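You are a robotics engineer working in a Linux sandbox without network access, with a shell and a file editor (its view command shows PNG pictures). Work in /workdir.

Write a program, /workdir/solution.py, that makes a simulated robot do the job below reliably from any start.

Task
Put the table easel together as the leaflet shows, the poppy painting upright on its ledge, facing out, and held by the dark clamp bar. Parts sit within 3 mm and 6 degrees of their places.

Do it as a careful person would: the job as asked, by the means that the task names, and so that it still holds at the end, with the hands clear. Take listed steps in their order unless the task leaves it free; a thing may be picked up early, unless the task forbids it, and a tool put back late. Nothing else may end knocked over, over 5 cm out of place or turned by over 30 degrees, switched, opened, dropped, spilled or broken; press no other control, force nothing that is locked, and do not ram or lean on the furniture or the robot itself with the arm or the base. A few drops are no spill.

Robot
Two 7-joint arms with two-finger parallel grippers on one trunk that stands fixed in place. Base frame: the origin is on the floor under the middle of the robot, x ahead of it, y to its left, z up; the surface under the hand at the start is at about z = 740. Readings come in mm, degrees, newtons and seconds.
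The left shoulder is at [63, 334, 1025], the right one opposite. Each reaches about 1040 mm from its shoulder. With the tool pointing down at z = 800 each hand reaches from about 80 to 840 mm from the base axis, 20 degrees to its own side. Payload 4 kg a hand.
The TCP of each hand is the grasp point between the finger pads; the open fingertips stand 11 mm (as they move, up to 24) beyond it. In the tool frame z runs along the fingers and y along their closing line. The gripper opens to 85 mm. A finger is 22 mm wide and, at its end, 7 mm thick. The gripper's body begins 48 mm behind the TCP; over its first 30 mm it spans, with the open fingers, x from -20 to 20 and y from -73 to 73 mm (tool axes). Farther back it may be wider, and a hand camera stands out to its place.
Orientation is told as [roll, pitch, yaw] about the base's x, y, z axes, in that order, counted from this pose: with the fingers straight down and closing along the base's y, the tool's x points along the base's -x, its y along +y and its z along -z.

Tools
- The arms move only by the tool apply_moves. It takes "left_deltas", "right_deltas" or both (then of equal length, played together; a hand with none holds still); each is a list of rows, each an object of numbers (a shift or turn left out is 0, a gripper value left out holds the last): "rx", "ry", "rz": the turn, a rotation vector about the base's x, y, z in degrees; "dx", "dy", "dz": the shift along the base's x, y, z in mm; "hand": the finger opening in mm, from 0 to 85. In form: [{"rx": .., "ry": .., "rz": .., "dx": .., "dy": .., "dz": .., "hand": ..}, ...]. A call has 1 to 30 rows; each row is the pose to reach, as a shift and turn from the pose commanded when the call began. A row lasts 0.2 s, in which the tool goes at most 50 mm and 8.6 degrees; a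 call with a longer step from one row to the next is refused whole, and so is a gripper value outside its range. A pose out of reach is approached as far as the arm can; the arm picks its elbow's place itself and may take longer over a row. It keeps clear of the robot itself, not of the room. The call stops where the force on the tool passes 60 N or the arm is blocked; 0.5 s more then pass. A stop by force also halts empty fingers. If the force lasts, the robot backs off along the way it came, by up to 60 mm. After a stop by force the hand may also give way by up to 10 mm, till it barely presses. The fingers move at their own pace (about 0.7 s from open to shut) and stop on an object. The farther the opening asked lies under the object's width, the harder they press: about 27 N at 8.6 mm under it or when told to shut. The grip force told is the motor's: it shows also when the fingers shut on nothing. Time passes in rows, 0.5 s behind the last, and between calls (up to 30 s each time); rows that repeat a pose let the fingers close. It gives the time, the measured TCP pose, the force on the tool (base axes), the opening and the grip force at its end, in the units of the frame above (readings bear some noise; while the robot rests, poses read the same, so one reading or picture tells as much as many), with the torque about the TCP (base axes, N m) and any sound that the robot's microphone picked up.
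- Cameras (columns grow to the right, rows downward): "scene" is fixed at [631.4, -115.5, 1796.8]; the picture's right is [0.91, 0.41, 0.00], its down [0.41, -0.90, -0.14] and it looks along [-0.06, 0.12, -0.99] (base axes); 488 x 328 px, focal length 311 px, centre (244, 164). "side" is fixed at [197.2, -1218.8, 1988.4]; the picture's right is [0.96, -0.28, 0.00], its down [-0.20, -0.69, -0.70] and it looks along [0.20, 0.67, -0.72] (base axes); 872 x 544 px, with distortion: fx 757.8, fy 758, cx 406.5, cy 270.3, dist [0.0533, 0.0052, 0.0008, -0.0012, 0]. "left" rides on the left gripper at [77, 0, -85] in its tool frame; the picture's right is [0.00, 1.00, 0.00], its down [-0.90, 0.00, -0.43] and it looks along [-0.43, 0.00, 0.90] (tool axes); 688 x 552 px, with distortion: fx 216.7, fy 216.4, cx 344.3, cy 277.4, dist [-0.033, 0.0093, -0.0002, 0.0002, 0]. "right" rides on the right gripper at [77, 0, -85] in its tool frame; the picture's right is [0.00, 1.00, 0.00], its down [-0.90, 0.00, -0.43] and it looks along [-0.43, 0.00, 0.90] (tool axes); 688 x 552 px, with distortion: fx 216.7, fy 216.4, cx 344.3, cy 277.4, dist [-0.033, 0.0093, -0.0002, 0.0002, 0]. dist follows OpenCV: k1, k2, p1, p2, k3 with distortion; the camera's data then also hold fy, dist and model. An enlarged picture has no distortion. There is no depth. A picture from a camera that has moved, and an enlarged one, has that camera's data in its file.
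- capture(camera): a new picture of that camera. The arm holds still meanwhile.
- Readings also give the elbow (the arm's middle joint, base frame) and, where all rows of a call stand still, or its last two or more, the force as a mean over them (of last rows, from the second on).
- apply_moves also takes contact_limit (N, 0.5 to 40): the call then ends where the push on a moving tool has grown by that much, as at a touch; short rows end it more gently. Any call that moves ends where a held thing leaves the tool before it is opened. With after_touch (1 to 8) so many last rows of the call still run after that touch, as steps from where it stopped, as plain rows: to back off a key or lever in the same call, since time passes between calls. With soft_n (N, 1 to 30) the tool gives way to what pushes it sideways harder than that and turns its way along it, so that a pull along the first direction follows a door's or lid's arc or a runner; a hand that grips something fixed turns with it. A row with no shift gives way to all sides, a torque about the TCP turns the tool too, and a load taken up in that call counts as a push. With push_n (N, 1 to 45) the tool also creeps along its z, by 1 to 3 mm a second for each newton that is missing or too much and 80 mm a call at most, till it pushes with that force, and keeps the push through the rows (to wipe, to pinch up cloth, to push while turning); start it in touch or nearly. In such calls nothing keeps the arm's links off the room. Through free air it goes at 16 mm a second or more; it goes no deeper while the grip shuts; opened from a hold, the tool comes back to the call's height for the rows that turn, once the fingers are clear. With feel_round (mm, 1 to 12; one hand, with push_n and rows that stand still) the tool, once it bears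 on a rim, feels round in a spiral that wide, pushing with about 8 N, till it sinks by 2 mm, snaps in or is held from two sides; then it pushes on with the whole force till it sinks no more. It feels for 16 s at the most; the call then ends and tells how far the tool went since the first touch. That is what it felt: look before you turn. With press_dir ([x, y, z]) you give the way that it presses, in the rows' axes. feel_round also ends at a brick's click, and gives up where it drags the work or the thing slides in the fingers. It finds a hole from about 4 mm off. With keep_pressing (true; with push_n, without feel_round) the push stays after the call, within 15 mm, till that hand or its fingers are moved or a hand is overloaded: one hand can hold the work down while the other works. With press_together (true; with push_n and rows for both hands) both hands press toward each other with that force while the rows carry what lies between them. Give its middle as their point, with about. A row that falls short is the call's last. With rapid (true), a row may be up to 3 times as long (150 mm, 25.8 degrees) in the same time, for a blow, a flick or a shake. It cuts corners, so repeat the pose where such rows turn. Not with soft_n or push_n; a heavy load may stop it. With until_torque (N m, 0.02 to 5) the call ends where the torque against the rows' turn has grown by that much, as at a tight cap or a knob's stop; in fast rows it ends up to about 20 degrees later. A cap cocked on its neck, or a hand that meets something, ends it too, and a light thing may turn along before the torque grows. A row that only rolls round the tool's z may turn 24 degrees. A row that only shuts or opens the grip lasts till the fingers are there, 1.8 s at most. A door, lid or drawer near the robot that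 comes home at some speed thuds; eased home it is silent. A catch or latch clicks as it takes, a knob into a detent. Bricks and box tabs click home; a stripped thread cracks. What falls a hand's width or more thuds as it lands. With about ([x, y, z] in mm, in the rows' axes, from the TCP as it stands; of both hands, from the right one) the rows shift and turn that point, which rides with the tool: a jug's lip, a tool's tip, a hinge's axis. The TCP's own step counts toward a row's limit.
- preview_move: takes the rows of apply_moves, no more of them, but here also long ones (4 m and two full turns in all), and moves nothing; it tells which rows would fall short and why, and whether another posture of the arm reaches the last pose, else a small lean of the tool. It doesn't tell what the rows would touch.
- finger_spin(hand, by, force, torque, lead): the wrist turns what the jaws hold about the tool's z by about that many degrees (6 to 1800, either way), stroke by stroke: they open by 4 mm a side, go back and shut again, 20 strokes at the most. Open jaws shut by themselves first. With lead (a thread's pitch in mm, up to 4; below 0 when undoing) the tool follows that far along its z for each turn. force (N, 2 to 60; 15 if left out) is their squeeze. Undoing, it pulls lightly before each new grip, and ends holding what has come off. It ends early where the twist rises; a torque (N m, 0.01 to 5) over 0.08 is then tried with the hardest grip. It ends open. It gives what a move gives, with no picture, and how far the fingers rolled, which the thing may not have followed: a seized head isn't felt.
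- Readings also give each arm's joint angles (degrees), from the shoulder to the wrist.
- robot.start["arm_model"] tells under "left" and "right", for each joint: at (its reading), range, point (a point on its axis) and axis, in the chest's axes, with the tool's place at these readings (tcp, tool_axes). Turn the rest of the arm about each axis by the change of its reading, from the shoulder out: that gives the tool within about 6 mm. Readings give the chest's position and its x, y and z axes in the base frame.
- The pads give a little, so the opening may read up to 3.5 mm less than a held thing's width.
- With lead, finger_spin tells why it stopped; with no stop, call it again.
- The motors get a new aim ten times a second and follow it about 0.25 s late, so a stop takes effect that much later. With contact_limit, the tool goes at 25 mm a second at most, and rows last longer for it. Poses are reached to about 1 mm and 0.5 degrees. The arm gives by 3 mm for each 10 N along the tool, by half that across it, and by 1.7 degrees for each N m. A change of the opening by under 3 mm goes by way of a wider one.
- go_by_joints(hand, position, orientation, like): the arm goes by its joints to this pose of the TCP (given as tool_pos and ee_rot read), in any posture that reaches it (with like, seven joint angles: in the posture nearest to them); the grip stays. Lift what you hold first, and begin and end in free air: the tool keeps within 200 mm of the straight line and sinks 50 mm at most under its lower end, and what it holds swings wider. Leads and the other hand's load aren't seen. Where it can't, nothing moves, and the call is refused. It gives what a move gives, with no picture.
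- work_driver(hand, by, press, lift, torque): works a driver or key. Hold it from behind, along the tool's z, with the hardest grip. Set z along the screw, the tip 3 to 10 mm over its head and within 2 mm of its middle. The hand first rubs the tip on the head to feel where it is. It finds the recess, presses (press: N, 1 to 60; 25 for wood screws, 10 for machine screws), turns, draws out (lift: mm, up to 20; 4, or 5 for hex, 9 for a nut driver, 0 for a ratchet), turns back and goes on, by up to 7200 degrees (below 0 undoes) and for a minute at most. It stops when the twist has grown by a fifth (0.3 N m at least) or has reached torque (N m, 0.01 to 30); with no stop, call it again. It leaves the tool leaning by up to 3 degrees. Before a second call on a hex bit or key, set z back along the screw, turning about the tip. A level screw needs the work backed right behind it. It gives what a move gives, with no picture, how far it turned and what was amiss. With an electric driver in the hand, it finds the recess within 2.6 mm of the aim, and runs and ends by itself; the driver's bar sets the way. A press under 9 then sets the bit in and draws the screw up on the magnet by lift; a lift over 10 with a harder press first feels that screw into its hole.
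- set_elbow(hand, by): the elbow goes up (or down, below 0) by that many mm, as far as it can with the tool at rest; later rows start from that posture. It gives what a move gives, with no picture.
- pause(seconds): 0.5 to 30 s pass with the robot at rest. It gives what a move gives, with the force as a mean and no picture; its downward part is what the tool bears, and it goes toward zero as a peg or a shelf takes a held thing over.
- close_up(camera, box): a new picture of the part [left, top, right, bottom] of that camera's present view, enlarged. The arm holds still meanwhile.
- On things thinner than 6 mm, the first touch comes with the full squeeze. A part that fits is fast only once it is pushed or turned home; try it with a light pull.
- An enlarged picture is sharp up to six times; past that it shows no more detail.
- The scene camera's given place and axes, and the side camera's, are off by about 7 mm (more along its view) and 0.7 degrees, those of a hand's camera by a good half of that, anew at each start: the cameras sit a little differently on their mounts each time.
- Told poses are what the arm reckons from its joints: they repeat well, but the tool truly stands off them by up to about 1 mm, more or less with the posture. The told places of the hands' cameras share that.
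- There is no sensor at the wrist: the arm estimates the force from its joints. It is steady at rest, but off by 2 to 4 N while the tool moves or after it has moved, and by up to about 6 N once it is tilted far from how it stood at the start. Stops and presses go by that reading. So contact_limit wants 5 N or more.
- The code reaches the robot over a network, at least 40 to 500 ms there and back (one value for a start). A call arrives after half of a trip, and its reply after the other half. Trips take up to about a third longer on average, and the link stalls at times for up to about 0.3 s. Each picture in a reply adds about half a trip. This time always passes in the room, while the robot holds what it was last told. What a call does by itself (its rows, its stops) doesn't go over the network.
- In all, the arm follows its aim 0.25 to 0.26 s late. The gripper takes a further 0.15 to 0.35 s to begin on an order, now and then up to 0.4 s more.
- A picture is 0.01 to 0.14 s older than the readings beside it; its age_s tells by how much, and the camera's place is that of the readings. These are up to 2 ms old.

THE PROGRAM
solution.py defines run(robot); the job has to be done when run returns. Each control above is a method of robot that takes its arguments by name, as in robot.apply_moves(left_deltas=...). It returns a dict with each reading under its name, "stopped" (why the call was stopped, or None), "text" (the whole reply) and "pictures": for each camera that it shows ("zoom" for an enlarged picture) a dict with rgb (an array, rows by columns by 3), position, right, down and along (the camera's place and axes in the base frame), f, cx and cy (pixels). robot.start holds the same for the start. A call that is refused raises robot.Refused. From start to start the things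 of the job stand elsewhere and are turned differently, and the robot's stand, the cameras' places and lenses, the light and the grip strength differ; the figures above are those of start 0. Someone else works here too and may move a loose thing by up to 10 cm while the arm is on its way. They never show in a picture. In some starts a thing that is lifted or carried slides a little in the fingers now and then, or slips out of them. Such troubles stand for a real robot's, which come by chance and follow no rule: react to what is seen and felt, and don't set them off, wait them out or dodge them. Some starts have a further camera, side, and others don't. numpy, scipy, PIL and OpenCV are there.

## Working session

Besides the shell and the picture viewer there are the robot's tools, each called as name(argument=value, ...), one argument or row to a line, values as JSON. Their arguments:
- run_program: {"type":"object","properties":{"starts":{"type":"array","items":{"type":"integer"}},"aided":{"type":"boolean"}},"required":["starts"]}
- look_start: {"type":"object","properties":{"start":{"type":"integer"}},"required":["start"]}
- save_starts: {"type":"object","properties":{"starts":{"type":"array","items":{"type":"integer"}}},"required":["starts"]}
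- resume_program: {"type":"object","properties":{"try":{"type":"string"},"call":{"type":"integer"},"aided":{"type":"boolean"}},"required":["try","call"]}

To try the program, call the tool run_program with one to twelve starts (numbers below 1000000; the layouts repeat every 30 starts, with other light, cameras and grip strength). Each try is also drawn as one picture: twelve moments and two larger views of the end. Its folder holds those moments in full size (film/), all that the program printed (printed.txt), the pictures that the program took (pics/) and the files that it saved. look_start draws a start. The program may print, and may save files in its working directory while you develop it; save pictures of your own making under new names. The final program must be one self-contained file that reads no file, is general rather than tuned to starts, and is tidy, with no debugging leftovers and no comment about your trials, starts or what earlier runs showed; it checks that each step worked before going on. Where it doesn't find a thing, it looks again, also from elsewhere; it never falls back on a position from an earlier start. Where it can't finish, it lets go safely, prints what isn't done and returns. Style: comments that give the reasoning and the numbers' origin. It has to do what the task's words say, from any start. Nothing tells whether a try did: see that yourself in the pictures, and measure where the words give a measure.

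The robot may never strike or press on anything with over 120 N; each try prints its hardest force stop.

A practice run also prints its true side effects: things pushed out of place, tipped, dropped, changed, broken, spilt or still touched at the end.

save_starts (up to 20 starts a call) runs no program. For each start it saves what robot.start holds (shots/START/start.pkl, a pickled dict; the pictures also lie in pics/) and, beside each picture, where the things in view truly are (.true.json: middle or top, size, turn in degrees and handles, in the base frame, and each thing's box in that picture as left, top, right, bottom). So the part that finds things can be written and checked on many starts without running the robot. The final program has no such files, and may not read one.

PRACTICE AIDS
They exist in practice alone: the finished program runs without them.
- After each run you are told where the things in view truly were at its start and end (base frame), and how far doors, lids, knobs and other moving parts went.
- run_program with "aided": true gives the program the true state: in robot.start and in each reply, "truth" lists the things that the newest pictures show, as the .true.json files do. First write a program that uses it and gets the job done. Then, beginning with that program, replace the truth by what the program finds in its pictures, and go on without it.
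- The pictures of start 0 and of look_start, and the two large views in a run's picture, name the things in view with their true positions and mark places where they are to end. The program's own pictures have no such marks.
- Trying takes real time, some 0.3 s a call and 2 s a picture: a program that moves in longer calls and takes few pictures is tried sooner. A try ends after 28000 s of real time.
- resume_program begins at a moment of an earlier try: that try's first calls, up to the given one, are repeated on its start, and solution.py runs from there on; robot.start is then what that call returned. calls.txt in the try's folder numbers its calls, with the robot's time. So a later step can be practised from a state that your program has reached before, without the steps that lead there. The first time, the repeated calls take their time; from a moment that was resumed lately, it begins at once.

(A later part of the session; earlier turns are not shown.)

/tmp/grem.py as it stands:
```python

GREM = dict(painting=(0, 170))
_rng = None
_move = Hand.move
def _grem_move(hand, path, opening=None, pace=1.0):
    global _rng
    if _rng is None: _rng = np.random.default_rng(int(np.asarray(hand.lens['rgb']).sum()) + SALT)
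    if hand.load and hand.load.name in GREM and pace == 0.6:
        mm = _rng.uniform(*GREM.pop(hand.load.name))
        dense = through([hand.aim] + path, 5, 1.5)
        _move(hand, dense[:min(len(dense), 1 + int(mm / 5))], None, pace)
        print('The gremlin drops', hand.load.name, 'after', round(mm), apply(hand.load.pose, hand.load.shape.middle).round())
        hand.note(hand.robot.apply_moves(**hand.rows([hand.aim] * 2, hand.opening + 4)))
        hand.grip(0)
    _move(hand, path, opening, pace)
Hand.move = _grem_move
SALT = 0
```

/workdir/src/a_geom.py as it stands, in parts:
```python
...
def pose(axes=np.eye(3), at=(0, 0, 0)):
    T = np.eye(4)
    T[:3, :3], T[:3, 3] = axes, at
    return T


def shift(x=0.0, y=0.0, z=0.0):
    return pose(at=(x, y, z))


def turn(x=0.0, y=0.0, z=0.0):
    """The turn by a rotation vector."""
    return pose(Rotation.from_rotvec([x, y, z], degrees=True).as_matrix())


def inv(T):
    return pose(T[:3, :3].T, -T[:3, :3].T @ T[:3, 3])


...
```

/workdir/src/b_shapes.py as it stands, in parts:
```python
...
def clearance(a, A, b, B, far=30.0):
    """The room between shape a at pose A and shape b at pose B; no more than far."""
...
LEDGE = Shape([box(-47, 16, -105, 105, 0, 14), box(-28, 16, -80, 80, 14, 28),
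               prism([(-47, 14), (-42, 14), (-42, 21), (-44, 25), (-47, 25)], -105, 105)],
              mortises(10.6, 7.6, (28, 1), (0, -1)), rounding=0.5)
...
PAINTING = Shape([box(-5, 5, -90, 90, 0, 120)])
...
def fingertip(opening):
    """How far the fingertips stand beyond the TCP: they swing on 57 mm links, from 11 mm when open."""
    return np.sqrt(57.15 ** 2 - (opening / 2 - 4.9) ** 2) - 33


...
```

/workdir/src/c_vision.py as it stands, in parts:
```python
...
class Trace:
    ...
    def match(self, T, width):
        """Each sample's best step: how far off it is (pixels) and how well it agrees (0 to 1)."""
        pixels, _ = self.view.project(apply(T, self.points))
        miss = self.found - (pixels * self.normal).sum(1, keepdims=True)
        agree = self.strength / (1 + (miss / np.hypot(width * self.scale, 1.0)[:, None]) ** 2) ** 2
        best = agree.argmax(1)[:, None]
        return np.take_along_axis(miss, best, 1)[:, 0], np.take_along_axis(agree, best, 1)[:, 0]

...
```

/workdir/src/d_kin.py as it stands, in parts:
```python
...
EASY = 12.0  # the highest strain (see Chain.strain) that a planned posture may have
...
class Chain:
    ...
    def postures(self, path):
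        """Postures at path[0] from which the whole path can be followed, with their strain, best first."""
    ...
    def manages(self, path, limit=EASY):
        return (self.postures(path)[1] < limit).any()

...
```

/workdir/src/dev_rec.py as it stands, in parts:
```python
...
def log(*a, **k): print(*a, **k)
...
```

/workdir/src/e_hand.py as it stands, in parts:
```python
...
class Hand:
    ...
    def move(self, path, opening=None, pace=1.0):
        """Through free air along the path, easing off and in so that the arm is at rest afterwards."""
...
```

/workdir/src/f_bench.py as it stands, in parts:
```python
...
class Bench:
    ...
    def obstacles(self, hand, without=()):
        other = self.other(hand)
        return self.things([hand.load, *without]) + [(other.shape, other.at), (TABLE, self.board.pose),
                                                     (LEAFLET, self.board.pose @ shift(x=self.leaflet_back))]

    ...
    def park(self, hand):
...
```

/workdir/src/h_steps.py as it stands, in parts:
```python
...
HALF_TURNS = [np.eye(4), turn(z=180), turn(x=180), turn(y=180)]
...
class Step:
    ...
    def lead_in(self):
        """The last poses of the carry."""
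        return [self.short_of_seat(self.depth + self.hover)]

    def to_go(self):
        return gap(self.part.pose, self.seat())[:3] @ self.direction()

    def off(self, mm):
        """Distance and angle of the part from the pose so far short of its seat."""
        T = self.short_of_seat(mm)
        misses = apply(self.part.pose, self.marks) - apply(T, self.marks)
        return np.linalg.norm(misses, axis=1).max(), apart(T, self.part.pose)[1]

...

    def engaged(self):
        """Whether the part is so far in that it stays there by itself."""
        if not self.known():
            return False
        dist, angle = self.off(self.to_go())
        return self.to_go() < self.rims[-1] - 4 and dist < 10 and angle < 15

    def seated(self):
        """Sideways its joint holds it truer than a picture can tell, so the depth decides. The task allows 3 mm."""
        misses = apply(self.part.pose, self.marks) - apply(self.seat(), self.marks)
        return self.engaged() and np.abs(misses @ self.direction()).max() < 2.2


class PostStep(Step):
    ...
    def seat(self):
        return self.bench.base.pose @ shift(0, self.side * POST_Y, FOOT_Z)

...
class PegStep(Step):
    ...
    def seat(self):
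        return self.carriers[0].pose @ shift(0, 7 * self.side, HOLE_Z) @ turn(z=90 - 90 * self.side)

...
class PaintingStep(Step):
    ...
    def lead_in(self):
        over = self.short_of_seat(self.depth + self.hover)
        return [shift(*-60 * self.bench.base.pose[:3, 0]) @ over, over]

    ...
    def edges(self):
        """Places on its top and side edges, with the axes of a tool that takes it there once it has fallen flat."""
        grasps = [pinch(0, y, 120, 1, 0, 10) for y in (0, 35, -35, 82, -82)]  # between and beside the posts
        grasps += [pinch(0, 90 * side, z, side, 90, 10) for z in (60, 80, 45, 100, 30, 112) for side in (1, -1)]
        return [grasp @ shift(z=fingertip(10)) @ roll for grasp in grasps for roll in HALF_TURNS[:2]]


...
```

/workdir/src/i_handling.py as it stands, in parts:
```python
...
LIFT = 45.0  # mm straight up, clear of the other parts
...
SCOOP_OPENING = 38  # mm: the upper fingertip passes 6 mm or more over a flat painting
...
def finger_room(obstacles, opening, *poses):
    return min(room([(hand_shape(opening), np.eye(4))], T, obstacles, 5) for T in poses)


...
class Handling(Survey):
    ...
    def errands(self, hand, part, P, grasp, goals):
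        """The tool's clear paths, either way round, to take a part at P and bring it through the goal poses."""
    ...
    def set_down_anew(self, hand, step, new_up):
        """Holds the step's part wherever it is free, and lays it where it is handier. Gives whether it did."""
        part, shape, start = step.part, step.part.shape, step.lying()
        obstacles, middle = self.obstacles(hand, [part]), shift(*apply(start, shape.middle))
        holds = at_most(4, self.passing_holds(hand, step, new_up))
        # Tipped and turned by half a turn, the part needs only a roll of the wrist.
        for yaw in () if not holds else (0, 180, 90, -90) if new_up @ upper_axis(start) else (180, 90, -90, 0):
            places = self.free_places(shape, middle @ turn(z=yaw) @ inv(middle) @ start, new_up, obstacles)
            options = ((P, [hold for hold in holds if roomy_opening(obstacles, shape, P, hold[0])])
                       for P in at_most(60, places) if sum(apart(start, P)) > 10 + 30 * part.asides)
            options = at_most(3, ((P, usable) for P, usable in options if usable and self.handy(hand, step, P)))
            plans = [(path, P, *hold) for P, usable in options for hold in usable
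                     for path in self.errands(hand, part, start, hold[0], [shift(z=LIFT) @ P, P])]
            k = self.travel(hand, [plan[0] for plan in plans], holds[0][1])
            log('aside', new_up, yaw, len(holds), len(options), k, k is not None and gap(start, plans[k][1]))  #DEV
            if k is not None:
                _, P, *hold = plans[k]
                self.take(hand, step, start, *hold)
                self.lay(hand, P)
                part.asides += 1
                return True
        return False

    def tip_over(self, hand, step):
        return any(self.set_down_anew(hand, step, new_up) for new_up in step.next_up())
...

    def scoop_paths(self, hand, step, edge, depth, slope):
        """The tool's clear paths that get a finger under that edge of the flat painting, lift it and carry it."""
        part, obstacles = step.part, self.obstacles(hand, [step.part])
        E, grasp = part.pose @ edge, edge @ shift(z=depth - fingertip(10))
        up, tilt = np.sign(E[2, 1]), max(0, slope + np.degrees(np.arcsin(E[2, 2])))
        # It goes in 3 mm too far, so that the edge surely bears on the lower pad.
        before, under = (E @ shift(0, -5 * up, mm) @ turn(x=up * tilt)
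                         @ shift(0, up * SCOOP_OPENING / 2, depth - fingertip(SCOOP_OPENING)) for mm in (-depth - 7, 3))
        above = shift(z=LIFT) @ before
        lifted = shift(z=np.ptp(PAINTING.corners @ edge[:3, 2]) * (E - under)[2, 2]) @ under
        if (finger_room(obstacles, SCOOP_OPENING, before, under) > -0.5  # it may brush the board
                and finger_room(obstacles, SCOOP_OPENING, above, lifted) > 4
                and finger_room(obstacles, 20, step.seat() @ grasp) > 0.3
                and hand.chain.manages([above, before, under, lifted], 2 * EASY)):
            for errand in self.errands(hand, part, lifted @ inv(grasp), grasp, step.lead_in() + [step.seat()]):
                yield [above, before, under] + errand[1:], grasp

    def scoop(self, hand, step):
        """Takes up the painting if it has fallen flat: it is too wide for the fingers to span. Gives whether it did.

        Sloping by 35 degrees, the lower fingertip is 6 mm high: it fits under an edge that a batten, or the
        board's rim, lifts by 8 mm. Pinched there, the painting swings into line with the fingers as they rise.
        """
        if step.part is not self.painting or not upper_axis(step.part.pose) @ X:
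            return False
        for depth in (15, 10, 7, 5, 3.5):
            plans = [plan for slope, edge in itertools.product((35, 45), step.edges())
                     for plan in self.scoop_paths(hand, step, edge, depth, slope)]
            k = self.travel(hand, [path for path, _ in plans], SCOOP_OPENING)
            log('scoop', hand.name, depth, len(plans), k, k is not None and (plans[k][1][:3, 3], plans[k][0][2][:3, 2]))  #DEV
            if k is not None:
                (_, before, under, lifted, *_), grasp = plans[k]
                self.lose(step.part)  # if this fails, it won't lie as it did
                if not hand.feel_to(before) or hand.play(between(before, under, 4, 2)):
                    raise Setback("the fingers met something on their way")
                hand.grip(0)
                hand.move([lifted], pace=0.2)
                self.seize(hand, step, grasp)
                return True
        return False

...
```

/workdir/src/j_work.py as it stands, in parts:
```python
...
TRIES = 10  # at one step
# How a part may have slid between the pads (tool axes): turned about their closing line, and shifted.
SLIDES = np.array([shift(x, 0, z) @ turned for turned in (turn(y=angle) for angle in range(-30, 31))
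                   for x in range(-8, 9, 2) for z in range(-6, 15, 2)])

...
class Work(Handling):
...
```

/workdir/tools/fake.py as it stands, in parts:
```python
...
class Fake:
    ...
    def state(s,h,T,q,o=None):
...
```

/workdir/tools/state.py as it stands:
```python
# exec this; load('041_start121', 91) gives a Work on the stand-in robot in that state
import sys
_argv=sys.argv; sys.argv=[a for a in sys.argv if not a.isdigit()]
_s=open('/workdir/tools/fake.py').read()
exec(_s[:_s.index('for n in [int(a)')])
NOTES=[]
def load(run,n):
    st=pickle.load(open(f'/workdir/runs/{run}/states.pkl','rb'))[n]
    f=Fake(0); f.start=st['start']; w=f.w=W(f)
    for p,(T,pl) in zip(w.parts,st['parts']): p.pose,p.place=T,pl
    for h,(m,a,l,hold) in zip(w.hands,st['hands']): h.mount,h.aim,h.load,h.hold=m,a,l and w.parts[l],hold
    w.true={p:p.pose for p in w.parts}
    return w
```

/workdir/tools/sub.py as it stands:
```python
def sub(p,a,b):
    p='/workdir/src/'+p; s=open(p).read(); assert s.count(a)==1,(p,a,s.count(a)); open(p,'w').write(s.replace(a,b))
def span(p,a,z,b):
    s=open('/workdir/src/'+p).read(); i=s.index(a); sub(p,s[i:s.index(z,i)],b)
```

```bash
cd /workdir && cat tools/track.py tools/pickfrom.py tools/grem.py tools/dev.py; cat > tools/slides.py <<'E'
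# slides.py: how far held parts were from the TCP, by the true positions in aided logs
import glob,pickle,numpy as np,re,sys
for f in sorted(glob.glob('/workdir/runs/0[2-9]*/dev.txt')):
    tcp={};out=[]
    for l in open(f):
        m=re.match(r'\s+#(\d+) t=\S+ (\w) \w+ \[(.*?)\] .* o (\S+) (\S+) J',l)
        if m: tcp[m[2]]=(np.array(eval('['+m[3]+']')),float(m[4]),float(m[5]),int(m[1]))
        m=re.match(r'\s+moved \[.*?\] painting \[(.*?)\] \[.*?\] \((\S+), \d+\) err \[(.*?)\]',l)
        if m:
            c=np.array(m[1].split(),float); e=np.array(m[3].split(),float)
            for p,o,g,n in tcp.values():
                if 8<o<12 and g>5: out.append((n,round(float(np.linalg.norm(c-e-p))),float(m[2]),round(float(np.linalg.norm(e)),1)))
    if any(abs(d-61)>3 or e>2.2 for _,d,_,e in out): print(f.split('/')[-2],out)
E
python3 tools/slides.py
```

```text
# track.py RUN name: the true places of a thing, whenever they change
import pickle,sys
L=pickle.load(open(f'/workdir/runs/{sys.argv[1]}/log.pkl','rb')); k=L['state']['n'] if L['state'] else 0; last={}
for name,kw,r in L['calls'][1:]:
    if isinstance(r,str): continue
    k+=1
    if name!='close_up': continue
    now=[(t['name'],t['centre'],t.get('yaw')) for t in r.get('truth') or [] if any(a in t['name'] for a in sys.argv[2:])]
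    if now and now!=last: print(k,now); last=now
exec(open('/workdir/tools/state.py').read())
w=load(_argv[1],int(_argv[2])); step=[s for s in w.steps if not s.part.fitted][0]
log=print
for tr in range(4):
    t0=time.time()
    try: print(w.pick(step).name,'ok',time.time()-t0); break
    except Setback as e:
        print(e,time.time()-t0)
        if step.part.pose is None: step.part.pose=w.true[step.part]
        if 'no way' in str(e): break

GREM = GREM_NAMES
_rng, _dropped = None, set()
_move = Hand.move
def _grem_move(hand, path, opening=None, pace=1.0):
    global _rng
    if _rng is None: _rng = np.random.default_rng(int(np.asarray(hand.lens['rgb']).sum()))
    if hand.load and hand.load.name in GREM and pace == 0.6 and id(hand.load) not in _dropped:
        _dropped.add(id(hand.load))
        if _rng.random() < GREM[hand.load.name]:
            dense = through([hand.aim] + path, 5, 1.5)
            f = 0.8 * _rng.random() ** 2
            _move(hand, dense[:1 + int(f * len(dense))], None, pace)
            print('The gremlin drops', hand.load.name, round(f, 2), apply(hand.load.pose, hand.load.shape.middle).round())
            hand.note(hand.robot.apply_moves(**hand.rows([hand.aim] * 2, hand.opening + 6)))
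            hand.grip(0)
    _move(hand, path, opening, pace)
Hand.move = _grem_move
import pickle,time,sys,json,glob
for _f in sorted(glob.glob('/workdir/src/[a-z]_*.py')): exec(compile(open(_f).read().replace(*(('dist > 5 or angle > 3','dist > 50') if 'lax' in sys.argv else ('',''))),_f,'exec'))
if 'run' not in globals(): run=None
RESUME=STOP=None
exec(open('/workdir/src/dev_rec.py').read())
def overlay(view,things,others=[],k=1,tag=''):
    im=cv2.resize(view.rgb.clip(0,255).astype(np.uint8),None,fx=k,fy=k,interpolation=cv2.INTER_CUBIC)
    for i,(s,T) in enumerate(things):
        w,p,o=visible_edges(view,s,T,others+things[:i]+things[i+1:])
        px=(view.project(apply(T,p))[0]+.5)*k-.5
        for q,oo in zip(px,o): cv2.circle(im,tuple(np.round(q*16).astype(int)),12,(0,255,0) if oo else (255,0,255),-1,cv2.LINE_AA,4)
    cv2.putText(im,tag,(5,18),0,.6,(0,255,255),2)
    return im
def mont(ims,cols,out):
    ims=list(ims);H=max(i.shape[0] for i in ims);W=max(i.shape[1] for i in ims)
    ims=[np.pad(i,((0,H-i.shape[0]),(0,W-i.shape[1]),(0,0))) for i in ims]
    while len(ims)%cols: ims.append(ims[0]*0)
    cv2.imwrite(out,np.vstack([np.hstack(ims[i:i+cols]) for i in range(0,len(ims),cols)])[...,::-1])
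def truth(s):
    th={}
    for f in sorted(glob.glob(f'/workdir/shots/{s%30}/pics/*.true.json')):
        for t in json.load(open(f))['things']: th[(t['name'],tuple(t['centre']))]=t
    return list(th.values())
026_start2 [(236, 64, 1.0, 0.5), (242, 65, 1.0, 0.9), (249, 65, 1.0, 1.3)]
027_start1 [(238, 64, 0.9, 1.9), (244, 64, 0.99, 2.1), (251, 64, 1.0, 2.3)]
030_start5 [(255, 70, 0.95, 1.2), (261, 71, 1.0, 1.9), (267, 70, 0.99, 1.4)]
030_start6 [(243, 64, 0.92, 1.5), (249, 63, 0.98, 3.2), (256, 63, 1.0, 1.5)]
031_start18 [(240, 69, 0.99, 2.7), (246, 70, 0.99, 1.5), (253, 70, 1.0, 2.4)]
031_start20 [(249, 63, 0.9, 2.0), (255, 63, 0.98, 1.7), (262, 63, 1.0, 2.3)]
031_start21 [(242, 62, 1.0, 1.1), (248, 63, 1.0, 1.9), (255, 63, 0.99, 2.5)]
031_start22 [(370, 68, 0.99, 1.1), (376, 67, 0.98, 1.1), (383, 67, 0.99, 0.9)]
034_start16 [(298, 61, 0.99, 3.8), (304, 61, 0.92, 4.9), (311, 62, 0.98, 5.4)]
034_start23 [(246, 62, 0.98, 2.3), (252, 62, 0.99, 1.6), (259, 62, 0.99, 1.9)]
034_start27 [(269, 65, 0.86, 1.0), (275, 63, 0.98, 1.5), (282, 64, 1.0, 0.8)]
035_start26 [(310, 68, 0.99, 1.0), (316, 69, 0.96, 1.4), (323, 69, 1.0, 2.0)]
036_start25 [(307, 65, 0.99, 2.4), (313, 64, 1.0, 0.7), (320, 64, 0.99, 1.3)]
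036_start29 [(369, 90, 0.99, 0.3), (375, 90, 1.0, 0.6), (381, 89, 0.99, 0.8)]
036_start42 [(271, 97, 0.99, 1.4), (277, 97, 1.0, 1.7), (284, 96, 0.99, 1.0)]
039_start126 [(267, 106, 0.92, 1.0), (273, 106, 1.0, 1.8), (280, 105, 0.98, 2.0)]
040_start130 [(268, 98, 0.89, 1.8), (274, 98, 1.0, 1.1), (281, 97, 0.99, 0.3)]
042_start13 [(385, 60, 0.99, 1.5), (391, 59, 1.0, 2.3), (398, 60, 0.97, 1.7)]
042_start16 [(440, 112, 1.0, 13.7), (446, 112, 0.83, 13.5), (451, 112, 0.87, 14.6)]
042_start18 [(369, 68, 1.0, 1.3), (375, 69, 0.99, 2.3), (382, 69, 0.97, 2.2)]
042_start19 [(434, 100, 0.99, 0.9), (440, 100, 1.0, 1.0), (447, 100, 0.99, 0.4)]
042_start20 [(423, 100, 0.98, 0.7), (429, 101, 1.0, 1.7), (435, 100, 1.0, 1.3)]
042_start21 [(421, 117, 0.95, 3.2), (427, 116, 1.0, 2.2), (434, 117, 1.0, 3.2)]
042_start22 [(414, 97, 0.94, 3.0), (420, 97, 1.0, 2.1), (426, 97, 0.86, 4.1)]
042_start23 [(381, 110, 1.0, 1.0), (387, 111, 0.99, 0.6), (394, 110, 0.98, 0.7)]
050_start146 [(285, 83, 0.87, 7.1), (291, 84, 0.77, 15.9), (299, 84, 0.86, 15.8), (348, 102, 0.99, 1.1), (354, 101, 1.0, 0.8), (360, 101, 0.97, 0.9)]
050_start147 [(249, 63, 0.99, 2.7), (256, 63, 0.99, 1.6), (263, 63, 1.0, 2.0)]
050_start154 [(250, 66, 0.99, 0.6), (256, 67, 0.97, 1.4), (263, 67, 0.99, 1.5)]
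```

```bash
cd /workdir && export OMP_NUM_THREADS=1; cp -r src src_bak050; python3 - <<'E'
exec(open('tools/sub.py').read())
sub('j_work.py','for z in range(-6, 15, 2)])','for z in range(-6, 25, 2)])')
E
cat > /tmp/p.py <<'E'
_pi=Work.inspect
def _i(w,*a): raise SystemExit
Work.inspect=_i
E
PATCH=/tmp/p.py timeout 300 python3 tools/replay.py 050_start146 from=270 measure lax 2>&1 | grep -E "painting|rel|differs|The" | cut -c1-200 | head -40; ls v/r_*
```

```text
front painting [ 615.19 -175.32  808.72] [-0.24 -0.16 -0.07] (1.0, 157) err [ 0.19 -0.32  0.72]
grasp painting 3 6 4
pick painting [ 615.19 -175.22  808.52] [-0.32 -0.12 -0.01] (0.85, 161) err [ 0.19 -0.22  0.52]
  moved [ 0.38  0.34  0.12 -0.39 -0.46  0.31] painting [484.67  64.71 911.72] [ 0.08 10.29 -0.06] (0.97, 215) err [-0.33 -0.29 -0.28]
  rel [-64.85   0.33  18.74   0.08   0.78  -0.  ]
replay differs at 292: close_up / apply_moves
v/r_290_measure.png
```

```bash
cd /workdir && export OMP_NUM_THREADS=1; python3 - <<'E'
exec(open('tools/sub.py').read())
sub('j_work.py','''# How a part may have slid between the pads (tool axes): turned about their closing line, and shifted.
''','''# How a part may have slid between the pads (tool axes): turned about their closing line, and shifted up to their tips.
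''')
sub('h_steps.py','''    def seated(self):
        return self.off(0)[0] < 2.8''','''    def engaged(self):
        return super().engaged() and self.to_go() > -4  # lower than the groove's floor, it has passed beside it

    def seated(self):
        return self.off(0)[0] < 2.8''')
sub('i_handling.py','''    def scoop_paths(self, hand, step, edge, depth, slope):
''','''    def out_from_under(self, part):
        """The shift to the easel's front after which a part can rise past the ledge, with 10 mm to spare."""
        shifts = [shift(*-mm * self.base.pose[:3, 0]) for mm in range(0, 41, 10)]  # the ledge overhangs by 27 mm
        return max(shifts, key=lambda S: min(clearance(part.shape, shift(z=rise) @ S @ part.pose,
                                                       LEDGE, self.ledge.pose, 10) for rise in range(0, 100, 10)))

    def scoop_paths(self, hand, step, edge, depth, slope, out):
''')
sub('i_handling.py','''        above = shift(z=LIFT) @ before
        lifted = shift(z=np.ptp(PAINTING.corners @ edge[:3, 2]) * (E - under)[2, 2]) @ under
        if (finger_room(obstacles, SCOOP_OPENING, before, under) > -0.5  # it may brush the board
                and finger_room(obstacles, SCOOP_OPENING, above, lifted) > 4
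                and hand.chain.manages([above, before, under, lifted], 2 * EASY)):
            for errand in self.errands(hand, part, lifted @ inv(grasp), grasp, step.lead_in() + [step.seat()]):
                yield [above, before, under] + errand[1:], grasp
''','''        above, drawn = shift(z=LIFT) @ before, shift(z=8) @ out @ under
        lifted = shift(z=np.ptp(PAINTING.corners @ edge[:3, 2]) * (E - under)[2, 2]) @ out @ under
        if (finger_room(obstacles, SCOOP_OPENING, before, under) > -0.5  # it may brush the board
                and finger_room(obstacles, 18, drawn) > 0 and finger_room(obstacles, SCOOP_OPENING, above, lifted) > 4
                and hand.chain.manages([above, before, under, drawn, lifted], 2 * EASY)):
            for errand in self.errands(hand, part, lifted @ inv(grasp), grasp, step.lead_in() + [step.seat()]):
                yield [above, before, under, drawn] + errand[1:], grasp
''')
sub('i_handling.py','''            return False
        for depth in (15, 10, 7, 5, 3.5):''','''            return False
        out = self.out_from_under(step.part)
        for depth in (15, 10, 7, 5, 3.5):''')
sub('i_handling.py','''self.scoop_paths(hand, step, edge, depth, slope)]''','''self.scoop_paths(hand, step, edge, depth, slope, out)]''')
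sub('i_handling.py','''(_, before, under, lifted, *_), grasp''','''(_, before, under, drawn, lifted, *_), grasp''')
sub('i_handling.py','''hand.move([lifted], pace=0.2)''','''hand.move([drawn, lifted], pace=0.2)''')
sub('i_handling.py',"""log('scoop', hand.name, depth,""","""log('scoop', hand.name, out[:3, 3], depth,""")
E
cat tools/build.py; python3 tools/build.py dev 050_start146 332
```

```text
import sys,glob,re,os
# [STOP=title] build.py [final | dev [run call]]
src=''.join(open(f).read() for f in sorted(glob.glob('/workdir/src/[a-z]_*.py')))
if len(sys.argv)>1 and sys.argv[1]=='final':
    src=''.join(l for l in src.splitlines(True) if '#DEV' not in l).rstrip()+'\n'
else:
    res=(glob.glob(f'/workdir/runs/{sys.argv[2]}*')[0],int(sys.argv[3])) if len(sys.argv)>3 else None
    if os.environ.get('EXTRA'): src+=open(os.environ['EXTRA']).read().replace('GREM_NAMES',os.environ.get('GREM','{}'))
    src+=f'\nRESUME={res!r}\nSTOP={os.environ.get("STOP")!r}\n'+open('/workdir/src/dev_rec.py').read()
if __name__=='__main__':
    compile(src,'solution.py','exec'); open('/workdir/solution.py','w').write(src)Traceback (most recent call last):
  File "<stdin>", line 20, in <module>
  File "<string>", line 2, in sub
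AssertionError: ('/workdir/src/i_handling.py', '        above = shift(z=LIFT) @ before\n        lifted = shift(z=np.ptp(PAINTING.corners @ edge[:3, 2]) * (E - under)[2, 2]) @ under\n        if (finger_room(obstacles, SCOOP_OPENING, before, under) > -0.5  # it may brush the board\n                and finger_room(obstacles, SCOOP_OPENING, above, lifted) > 4\n                and hand.chain.manages([above, before, under, lifted], 2 * EASY)):\n            for errand in self.errands(hand, part, lifted @ inv(grasp), grasp, step.lead_in() + [step.seat()]):\n                yield [above, before, under] + errand[1:], grasp\n', 0)
```

resume_program(
  try="050_start146",
  call=332,
  aided=true,
)

```text
start 146: the program ran to its end; ended at 632 s after 5 calls; force stops 0; side effects: none; picture: runs/051_start146/film.png
truly, at the start (base frame, mm): easel post middle [470.0, 319.0, 763.0], turned 85.0 degrees; easel peg middle [465.0, 116.0, 755.0], turned -164.0 degrees; easel post middle [470.0, -189.0, 763.0], turned 94.0 degrees; easel peg middle [465.0, 14.0, 755.0], turned -164.0 degrees; easel ledge middle [551.0, 354.0, 770.0], turned 90.0 degrees; poppy painting middle [615.0, -175.0, 808.0], turned -90.0 degrees; dark clamp bar middle [638.0, 292.0, 763.0], turned 92.0 degrees; easel top rail middle [696.0, -224.0, 755.0], turned 48.0 degrees; easel base middle [575.0, 65.0, 767.0], turned -90.0 degrees; table easel drawing board middle [570.0, 65.0, 751.0], turned -90.0 degrees
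truly, at the end (base frame, mm): easel post middle [575.0, 125.0, 881.0], turned 90.0 degrees; easel peg middle [576.0, 133.0, 813.0], turned 165.0 degrees; easel post middle [575.0, 4.0, 881.0], turned 90.0 degrees; easel peg middle [576.0, -4.0, 813.0], turned 13.0 degrees; easel ledge middle [560.0, 64.0, 834.0], turned -90.0 degrees; poppy painting middle [480.0, 58.0, 767.0], turned -89.0 degrees; dark clamp bar middle [638.0, 292.0, 763.0], turned 92.0 degrees; easel top rail middle [696.0, -224.0, 755.0], turned 48.0 degrees
Traceback (most recent call last):
cpu 4 real 16
```

```bash
cd /workdir && export OMP_NUM_THREADS=1; python3 - <<'E'
exec(open('tools/sub.py').read())
sub('i_handling.py','''        above = shift(z=LIFT) @ before
        lifted = shift(z=np.ptp(PAINTING.corners @ edge[:3, 2]) * (E - under)[2, 2]) @ under
''','''        above, drawn = shift(z=LIFT) @ before, shift(z=8) @ out @ under
        lifted = shift(z=np.ptp(PAINTING.corners @ edge[:3, 2]) * (E - under)[2, 2]) @ out @ under
''')
sub('i_handling.py','''SCOOP_OPENING, before, under) > -0.5''','''SCOOP_OPENING, before, under, drawn) > -0.5''')
sub('i_handling.py','''manages([above, before, under, lifted], 2''','''manages([above, before, under, drawn, lifted], 2''')
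sub('i_handling.py','''yield [above, before, under] + errand''','''yield [above, before, under, drawn] + errand''')
sub('i_handling.py','''            return False
        for depth in (15, 10, 7, 5, 3.5):''','''            return False
        out = self.out_from_under(step.part)
        for depth in (15, 10, 7, 5, 3.5):''')
sub('i_handling.py','''self.scoop_paths(hand, step, edge, depth, slope)]''','''self.scoop_paths(hand, step, edge, depth, slope, out)]''')
sub('i_handling.py','''(_, before, under, lifted, *_), grasp''','''(_, before, under, drawn, lifted, *_), grasp''')
sub('i_handling.py','''hand.move([lifted], pace=0.2)''','''hand.move([drawn, lifted], pace=0.2)''')
sub('i_handling.py',"""log('scoop', hand.name, depth,""","""log('scoop', hand.name, out[:3, 3], depth,""")
E
python3 tools/build.py dev 050_start146 332 && timeout 200 python3 tools/pickfrom.py 050_start146 332 2>&1 | tail
```

```text
scoop right [-30.     0.07  -0.  ] 10 8 None False
scoop right [-30.     0.07  -0.  ] 7 16 None False
scoop right [-30.     0.07  -0.  ] 5 24 None False
scoop right [-30.     0.07  -0.  ] 3.5 24 None False
scoop left [-30.     0.07  -0.  ] 15 12 None False
scoop left [-30.     0.07  -0.  ] 10 12 None False
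scoop left [-30.     0.07  -0.  ] 7 12 None False
scoop left [-30.     0.07  -0.  ] 5 12 None False
scoop left [-30.     0.07  -0.  ] 3.5 12 None False
there is no way to take it 65.77610564231873
```

```bash
cd /workdir && export OMP_NUM_THREADS=1; cat src/d_kin.py tools/state.py; cat > /tmp/t.py <<'E'
exec(open('/workdir/tools/state.py').read())
w=load('050_start146',332); step=[s for s in w.steps if not s.part.fitted][0]
for h in w.hands: w.park(h)
hand=w.hands[0]
print(step.part.pose)
middle = shift(*PAINTING.middle)
poses = [w.painting.pose @ middle @ half @ inv(middle) for half in HALF_TURNS]
step.part.pose=[P for P in poses if P[2,0]<-0.5 and P[0,2]<-0.5][0]
for out in (np.eye(4), w.out_from_under(step.part)):
  for depth in (15,10):
    for slope,edge in itertools.product((35,45),step.edges()):
        for path,grasp in w.scoop_paths(hand,step,edge,depth,slope,out):
            ps,st=hand.chain.postures(path)
            print(out[0,3],depth,slope,grasp[:3,3],len(path),st[:1],ps[:1], [finger_room(w.obstacles(hand,[step.part]),o,path[3]) for o in (38,18)])
E
python3 /tmp/t.py
```

```text
# ---------------------------------------------------------------------------
# The arm's kinematics, to choose postures that stay clear of the joint limits
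# ---------------------------------------------------------------------------

EASY = 12.0  # the highest strain (see Chain.strain) that a planned posture may have


def wound_up(q):
    """Which rows of joint angles have the shoulder or the wrist turned over, as they get by degrees in long use."""
    return (np.abs(q[:, 0]) > 90) | (np.abs(q[:, 2]) > 110) | (np.abs(q[:, 4]) > 90) | (q[:, 5] < 0)


class Chain:
    def __init__(self, model, chest):
        self.zero = np.array(model["at"], float)
        self.low, self.high = np.array(model["range"], float).T
        self.points = apply(chest, model["point"])
        self.axes = unit(model["axis"]) @ chest[:3, :3].T
        axes = Rotation.from_matrix(np.array(model["tool_axes"]).T).as_matrix()
        self.tool = chest @ pose(axes, model["tcp"])
        self.cross = np.array([np.cross(np.eye(3), a) for a in self.axes])

    def forward(self, q):
        """For rows of joint angles: tool poses, joint points and joint axes."""
        angle = np.radians(q - self.zero)[:, :, None, None]
        turns = np.eye(3) + np.sin(angle) * self.cross + (1 - np.cos(angle)) * (self.cross @ self.cross)
        R, t = np.tile(np.eye(3), (len(q), 1, 1)), np.zeros((len(q), 3))
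        points, axes = [], []
        for i in range(7):
            points.append(R @ self.points[i] + t)
            axes.append(R @ self.axes[i])
            R = R @ turns[:, i]
            t = points[-1] - R @ self.points[i]
        T = np.tile(np.eye(4), (len(q), 1, 1))
        T[:, :3, :3], T[:, :3, 3] = R, t
        return T @ self.tool, np.stack(points, 1), np.stack(axes, 1)

    def solve(self, goal, q, rounds):
        """Damped least squares from each row of q; gives the angles and which rows got there."""
        for _ in range(rounds):
            T, points, axes = self.forward(q)
            # 300 mm (the wrist-to-tool length) weigh as much as one radian.
            miss = np.c_[(goal[:3, 3] - T[:, :3, 3]) / 300,
                         np.radians(rotvec(goal[:3, :3] @ T[:, :3, :3].transpose(0, 2, 1)))]
            Jt = np.concatenate([np.cross(axes, T[:, None, :3, 3] - points) / 300, axes], 2)
            step = (Jt @ np.linalg.solve(Jt.transpose(0, 2, 1) @ Jt + 1e-3 * np.eye(6), miss[..., None]))[..., 0]
            step /= np.maximum(1, np.abs(step).max(1, keepdims=True) / 0.5)
            q = np.clip(q + np.degrees(step), self.low, self.high)
        return q, np.linalg.norm(miss, axis=1) < 0.01

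    def strain(self, q):
        """Grows near joint limits and the straight wrist, and with a low or inward elbow."""
        room = np.minimum(q - self.low, self.high - q)
        elbow = self.forward(q)[1][:, 3]
        outward = elbow[:, 1] * np.sign(self.points[0, 1])
        return ((np.maximum(0, 1 - room / 30) ** 2).sum(1) * 10
                + np.maximum(0, 1 - q[:, 5] / 25) ** 2 * 6
                + np.maximum(0, 1 - (elbow[:, 2] - self.points[1, 2]) / 400) ** 2 * 5
                + np.maximum(0, 1 - outward / 330) ** 2 * 5)

    def raised(self, T, level):
        """The tool lifted to that height, and drawn in where the arm (735 mm to the wrist) would all but stretch."""
        rise = max(0, level - T[2, 3])
        wrist = apply(T, (0, 0, -310)) + (0, 0, rise) - self.points[1]
        beyond = np.linalg.norm(wrist[:2]) - np.sqrt(max(0, 690 ** 2 - wrist[2] ** 2))
        return shift(*-np.clip(beyond, 0, 0.7 * rise) * unit(wrist[:2]), rise) @ T

    def postures(self, path):
        """Postures at path[0] from which the whole path can be followed, with their strain, best first."""
        seeds = np.array([[a, 35, b, 90, 0, 70, c]
                          for a, b in ((-40, -60), (0, -30), (20, 0), (40, 30), (80, 60))
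                          for c in (-120, 0, 120)], float)
        first, ok = self.solve(path[0], seeds, 30)
        first = first[ok & ~wound_up(first)]
        worst = self.follow(first, path) if len(first) else np.zeros(0)
        order = [i for i in np.argsort(worst) if np.isfinite(worst[i])]
        return first[order], worst[order]

    def manages(self, path, limit=EASY):
        return (self.postures(path)[1] < limit).any()

    def follow(self, q, path):
        """Tracks a path from each row of q, as the arm does. Gives the worst strains (inf where it falls short)."""
        worst, at_first = np.zeros(len(q)), self.strain(q)
        for T in through(path, 60, 15):
            q, ok = self.solve(T, q, 4)
            strain = self.strain(q)
            at_first = np.minimum(at_first, strain)  # getting out of a strained posture is no strain
            worst = np.where(ok, np.maximum(worst, strain * (strain > at_first + 1)), np.inf)
            if np.isinf(worst).all():
                break
        return np.maximum(worst, self.strain(q))


# exec this; load('041_start121', 91) gives a Work on the stand-in robot in that state
import sys
_argv=sys.argv; sys.argv=[a for a in sys.argv if not a.isdigit()]
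_s=open('/workdir/tools/fake.py').read()
exec(_s[:_s.index('for n in [int(a)')])
NOTES=[]
def load(run,n):
    st=pickle.load(open(f'/workdir/runs/{run}/states.pkl','rb'))[n]
    f=Fake(0); f.start=st['start']; w=f.w=W(f)
    for p,(T,pl) in zip(w.parts,st['parts']): p.pose,p.place=T,pl
    for h,(m,a,l,hold) in zip(w.hands,st['hands']): h.mount,h.aim,h.load,h.hold=m,a,l and w.parts[l],hold
    w.true={p:p.pose for p in w.parts}
    return w
[[ -0.01   0.01  -1.   539.28]
 [ -0.15  -0.99  -0.01  58.31]
 [ -0.99   0.15   0.01 766.56]
 [  0.     0.     0.     1.  ]]
0.0 10 35 [  0.     0.   134.15] 20 [] [] [5, 5]
0.0 10 35 [  0.     0.   134.15] 20 [] [] [5, 5]
0.0 10 35 [  0.     0.   134.15] 20 [] [] [5, 5]
0.0 10 35 [  0.     0.   134.15] 20 [] [] [5, 5]
0.0 10 45 [  0.     0.   134.15] 20 [] [] [5, 5]
0.0 10 45 [  0.     0.   134.15] 20 [] [] [5, 5]
0.0 10 45 [  0.     0.   134.15] 20 [] [] [5, 5]
0.0 10 45 [  0.     0.   134.15] 20 [] [] [5, 5]
-29.999907298535113 10 35 [  0.     0.   134.15] 20 [] [] [5, 5]
-29.999907298535113 10 35 [  0.     0.   134.15] 20 [] [] [5, 5]
-29.999907298535113 10 35 [  0.     0.   134.15] 20 [] [] [5, 5]
-29.999907298535113 10 35 [  0.     0.   134.15] 20 [] [] [5, 5]
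-29.999907298535113 10 45 [  0.     0.   134.15] 20 [] [] [5, 5]
-29.999907298535113 10 45 [  0.     0.   134.15] 20 [] [] [5, 5]
-29.999907298535113 10 45 [  0.     0.   134.15] 20 [] [] [5, 5]
-29.999907298535113 10 45 [  0.     0.   134.15] 20 [] [] [5, 5]
```

```bash
cd /workdir && export OMP_NUM_THREADS=1; cat > /tmp/t.py <<'E'
exec(open('/workdir/tools/state.py').read())
w=load('050_start146',332); step=[s for s in w.steps if not s.part.fitted][0]
for h in w.hands: w.park(h)
hand=w.hands[0]
middle = shift(*PAINTING.middle)
poses = [w.painting.pose @ middle @ half @ inv(middle) for half in HALF_TURNS]
step.part.pose=[P for P in poses if P[2,0]<-0.5 and P[0,2]<-0.5][0]
print(step.part.pose)
part=step.part; obstacles=w.obstacles(hand,[part])
for out in (np.eye(4), w.out_from_under(step.part)):
  for depth in (15,):
    for slope,edge in itertools.product((35,),step.edges()):
        E, grasp = part.pose @ edge, edge @ shift(z=depth - fingertip(10))
        up, tilt = np.sign(E[2, 1]), max(0, slope + np.degrees(np.arcsin(E[2, 2])))
        before, under = (E @ shift(0, -5 * up, mm) @ turn(x=up * tilt)
                         @ shift(0, up * SCOOP_OPENING / 2, depth - fingertip(SCOOP_OPENING)) for mm in (-depth - 7, 3))
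        above, drawn = shift(z=LIFT) @ before, shift(z=8) @ out @ under
        lifted = shift(z=np.ptp(PAINTING.corners @ edge[:3, 2]) * (E - under)[2, 2]) @ out @ under
        print(out[0,3].round(),edge[:3,3],E[:3,3],up,np.array([finger_room(obstacles,38,T) for T in (before,under,drawn,above,lifted)]), finger_room(obstacles, 20, step.seat() @ grasp), hand.chain.postures([above,before,under,drawn,lifted])[1][:1], len(list(w.errands(hand, part, lifted @ inv(grasp), grasp, step.lead_in() + [step.seat()]))))
E
python3 /tmp/t.py | grep -v "^\S* \[ *0. *90"
```

```text
[[ -0.01   0.01  -1.   539.28]
 [ -0.15  -0.99  -0.01  58.31]
 [ -0.99   0.15   0.01 766.56]
 [  0.     0.     0.     1.  ]]
0.0 [  0.   0. 120.] [419.29  56.97 767.44] -1.0 [ 5.   -0.56  5.    5.    5.  ] 5 [5.66] 2
0.0 [  0.   0. 120.] [419.29  56.97 767.44] 1.0 [ 5.   -0.56  5.    5.    5.  ] 5 [5.69] 2
0.0 [  0.  35. 120.] [419.72  22.36 772.63] -1.0 [5.   4.63 5.   5.   5.  ] -0.6844762512103166 [5.83] 2
0.0 [  0.  35. 120.] [419.72  22.36 772.63] 1.0 [5.   4.63 5.   5.   5.  ] -0.6844762512103202 [5.74] 2
0.0 [  0. -35. 120.] [418.87  91.58 762.25] -1.0 [ 2.43 -3.88  2.25  5.    5.  ] -0.35628920998104974 [6.13] 2
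0.0 [  0. -35. 120.] [418.87  91.58 762.25] 1.0 [ 2.43 -3.88  2.25  5.    5.  ] -0.35628920998104974 [6.18] 2
0.0 [  0.  82. 120.] [420.29 -24.12 779.6 ] -1.0 [5 5 5 5 5] -3.267287256324744 [] 2
0.0 [  0.  82. 120.] [420.29 -24.12 779.6 ] 1.0 [5 5 5 5 5] -3.2672872563246305 [] 2
0.0 [  0. -82. 120.] [418.3  138.06 755.28] -1.0 [-4.54 -4.72 -3.91  5.    5.  ] -3.378327949427467 [6.84] 2
0.0 [  0. -82. 120.] [418.3  138.06 755.28] 1.0 [-4.54 -4.72 -3.91  5.    5.  ] -3.378327949427467 [6.9] 2
0.0 [  0. -90.  60.] [478.2  146.64 753.65] 1.0 [ -8.65  -4.94  -3.61   5.   -42.37] 5 [] 2
0.0 [  0. -90.  60.] [478.2  146.64 753.65] -1.0 [ -8.65  -4.94  -3.61   5.   -42.37] 5 [] 2
0.0 [  0. -90.  80.] [458.2  146.41 753.8 ] 1.0 [ -8.5   -4.79  -3.46   5.   -37.29] 5 [] 2
0.0 [  0. -90.  80.] [458.2  146.41 753.8 ] -1.0 [ -8.5   -4.79  -3.46   5.   -37.29] 5 [] 2
0.0 [  0. -90.  45.] [493.19 146.8  753.54] 1.0 [ -8.76  -6.36  -6.34   1.88 -41.24] 5 [] 2
0.0 [  0. -90.  45.] [493.19 146.8  753.54] -1.0 [ -8.76  -6.36  -6.34   1.88 -41.24] 5 [] 2
0.0 [  0. -90. 100.] [438.2  146.19 753.94] 1.0 [ -8.35  -4.65  -3.54   5.   -21.75] 5 [] 0
0.0 [  0. -90. 100.] [438.2  146.19 753.94] -1.0 [ -8.35  -4.65  -3.54   5.   -21.75] 5 [] 0
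0.0 [  0. -90.  30.] [508.19 146.97 753.43] 1.0 [ -8.87 -10.77 -10.69   1.88 -29.56] 1.6095003730121462 [] 0
0.0 [  0. -90.  30.] [508.19 146.97 753.43] -1.0 [ -8.87 -10.77 -10.69   1.88 -29.56] 1.6095003730121498 [] 0
0.0 [  0. -90. 112.] [426.2  146.06 754.03] 1.0 [ -8.27  -4.61  -3.58   5.   -10.7 ] 5 [] 0
0.0 [  0. -90. 112.] [426.2  146.06 754.03] -1.0 [ -8.27  -4.61  -3.58   5.   -10.7 ] 5 [] 0
-30.0 [  0.   0. 120.] [419.29  56.97 767.44] -1.0 [ 5.   -0.56  5.    5.    5.  ] 5 [5.66] 2
-30.0 [  0.   0. 120.] [419.29  56.97 767.44] 1.0 [ 5.   -0.56  5.    5.    5.  ] 5 [5.69] 2
-30.0 [  0.  35. 120.] [419.72  22.36 772.63] -1.0 [5.   4.63 5.   5.   5.  ] -0.6844762512103166 [5.83] 2
-30.0 [  0.  35. 120.] [419.72  22.36 772.63] 1.0 [5.   4.63 5.   5.   5.  ] -0.6844762512103202 [5.74] 2
-30.0 [  0. -35. 120.] [418.87  91.58 762.25] -1.0 [ 2.43 -3.88  5.    5.    5.  ] -0.35628920998104974 [6.13] 2
-30.0 [  0. -35. 120.] [418.87  91.58 762.25] 1.0 [ 2.43 -3.88  5.    5.    5.  ] -0.35628920998104974 [6.18] 2
-30.0 [  0.  82. 120.] [420.29 -24.12 779.6 ] -1.0 [5 5 5 5 5] -3.267287256324744 [] 2
-30.0 [  0.  82. 120.] [420.29 -24.12 779.6 ] 1.0 [5 5 5 5 5] -3.2672872563246305 [] 2
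-30.0 [  0. -82. 120.] [418.3  138.06 755.28] -1.0 [-4.54 -4.72  3.28  5.    5.  ] -3.378327949427467 [6.84] 2
-30.0 [  0. -82. 120.] [418.3  138.06 755.28] 1.0 [-4.54 -4.72  3.28  5.    5.  ] -3.378327949427467 [6.9] 2
-30.0 [  0. -90.  60.] [478.2  146.64 753.65] 1.0 [ -8.65  -4.94  -3.61   5.   -30.79] 5 [] 0
-30.0 [  0. -90.  60.] [478.2  146.64 753.65] -1.0 [ -8.65  -4.94  -3.61   5.   -30.79] 5 [] 0
-30.0 [  0. -90.  80.] [458.2  146.41 753.8 ] 1.0 [ -8.5   -4.79  -3.46   5.   -12.37] 5 [] 0
-30.0 [  0. -90.  80.] [458.2  146.41 753.8 ] -1.0 [ -8.5   -4.79  -3.46   5.   -12.37] 5 [] 0
-30.0 [  0. -90.  45.] [493.19 146.8  753.54] 1.0 [ -8.76  -6.36  -3.72   1.88 -39.57] 5 [] 2
-30.0 [  0. -90.  45.] [493.19 146.8  753.54] -1.0 [ -8.76  -6.36  -3.72   1.88 -39.57] 5 [] 2
-30.0 [  0. -90. 100.] [438.2  146.19 753.94] 1.0 [-8.35 -4.65 -0.02  5.    0.41] 5 [] 0
-30.0 [  0. -90. 100.] [438.2  146.19 753.94] -1.0 [-8.35 -4.65 -0.02  5.    0.41] 5 [] 0
-30.0 [  0. -90.  30.] [508.19 146.97 753.43] 1.0 [ -8.87 -10.77  -3.83   1.88 -42.55] 1.6095003730121462 [] 1
-30.0 [  0. -90.  30.] [508.19 146.97 753.43] -1.0 [ -8.87 -10.77  -3.83   1.88 -42.55] 1.6095003730121498 [] 1
-30.0 [  0. -90. 112.] [426.2  146.06 754.03] 1.0 [-8.27 -4.61  3.44  5.    0.41] 5 [] 0
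-30.0 [  0. -90. 112.] [426.2  146.06 754.03] -1.0 [-8.27 -4.61  3.44  5.    0.41] 5 [] 0
```

resume_program(
  try="050_start146",
  call=332,
  aided=true,
)

```text
start 146: the program ran to its end; ended at 826 s after 120 calls; force stops 0; side effects: none; picture: runs/052_start146/film.png
truly, at the start (base frame, mm): easel post middle [470.0, 319.0, 763.0], turned 85.0 degrees; easel peg middle [465.0, 116.0, 755.0], turned -164.0 degrees; easel post middle [470.0, -189.0, 763.0], turned 94.0 degrees; easel peg middle [465.0, 14.0, 755.0], turned -164.0 degrees; easel ledge middle [551.0, 354.0, 770.0], turned 90.0 degrees; poppy painting middle [615.0, -175.0, 808.0], turned -90.0 degrees; dark clamp bar middle [638.0, 292.0, 763.0], turned 92.0 degrees; easel top rail middle [696.0, -224.0, 755.0], turned 48.0 degrees; easel base middle [575.0, 65.0, 767.0], turned -90.0 degrees; table easel drawing board middle [570.0, 65.0, 751.0], turned -90.0 degrees
truly, at the end (base frame, mm): easel post middle [575.0, 124.0, 881.0], turned 90.0 degrees; easel post middle [575.0, 4.0, 881.0], turned 90.0 degrees; easel ledge middle [560.0, 64.0, 833.0], turned -90.0 degrees; poppy painting middle [549.0, 65.0, 893.0], turned -90.0 degrees; dark clamp bar middle [567.0, 64.0, 960.0], turned -90.0 degrees; easel top rail middle [573.0, 64.0, 999.0], turned 90.0 degrees
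The easel is together and has been checked.
cpu 35 real 240
```

```bash
cd /workdir && export OMP_NUM_THREADS=1; grep -E "scoop|#34[0-9]|rel" runs/052_start146/dev.txt | cut -c1-170 | head -16; python3 tools/build.py dev
```

```text
scoop right [-30.     0.07  -0.  ] 15 24 2 (array([  0.  , -99.15,  60.  ]), array([-0.01,  0.82, -0.57]))
   #340 t=641.9 r apply [481.7, -48.9, 797.6] [-55.0, -0.3, -179.4] F [-0.1, 2.2, 1.5] o 38.2 0.1 J [2, 53, 0, 110, -81, 55, 69] {'contact_limit': 10}
   #341 t=643.9 r apply [481.3, -23.9, 793.4] [-55.0, -0.3, -179.3] F [-1.4, -0.9, -0.5] o 38.2 0.6 J [5, 54, -2, 109, -83, 53, 69] 
   #342 t=645.4 r apply [481.5, -24.4, 794.8] [-55.5, -0.2, -179.3] F [-0.4, 0.2, 1.3] o 17.6 21.0 J [4, 54, -2, 109, -83, 53, 69] 
   #343 t=649.2 r apply [450.9, -24.4, 871.5] [-54.8, -0.3, -179.3] F [-0.8, 1.8, -3.3] o 10.1 21.3 J [6, 41, -1, 116, -80, 54, 62] 
   #344 t=650.4 r apply [450.8, -24.3, 871.3] [-54.8, -0.3, -179.3] F [-0.6, 1.7, -2.7] o 10.1 21.3 J [6, 41, -1, 116, -80, 54, 62] 
   #345 t=652.6 r apply [451.1, -24.3, 916.4] [-54.8, -0.3, -179.3] F [-1.2, 1.5, -2.6] o 10.1 20.8 J [6, 35, 0, 115, -75, 56, 53] 
   #347 t=659.1 r apply [487.5, -34.9, 932.3] [-88.9, 80.6, -179.0] F [-0.2, 2.4, -0.2] o 10.1 20.4 J [-10, 60, -12, 108, -83, 80, 157] 
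   #349 t=662.5 l apply [404.6, 171.0, 898.2] [16.7, 0.0, -154.8] F [0.8, 0.7, 2.1] o 85.3 0.1 J [18, 15, 5, 123, -26, 33, -17] 
  rel [-60.31   1.15  39.84   0.83   0.16  -0.58]
  rel [ 0.63  0.41 16.07 -0.16 -0.12 -0.2 ]
  rel [0.21 0.18 0.14 0.1  0.08 0.32]
  rel [-0.28 -1.59 81.81  0.44 -0.16  0.  ]
  rel [ 0.38 -0.65 62.25  0.02  0.17 -0.  ]
  rel [ 0.41  0.1  -0.19 -0.04 -0.41 -0.28]
  rel [-0.82  0.93 45.51 -1.3  -0.52  0.09]
```

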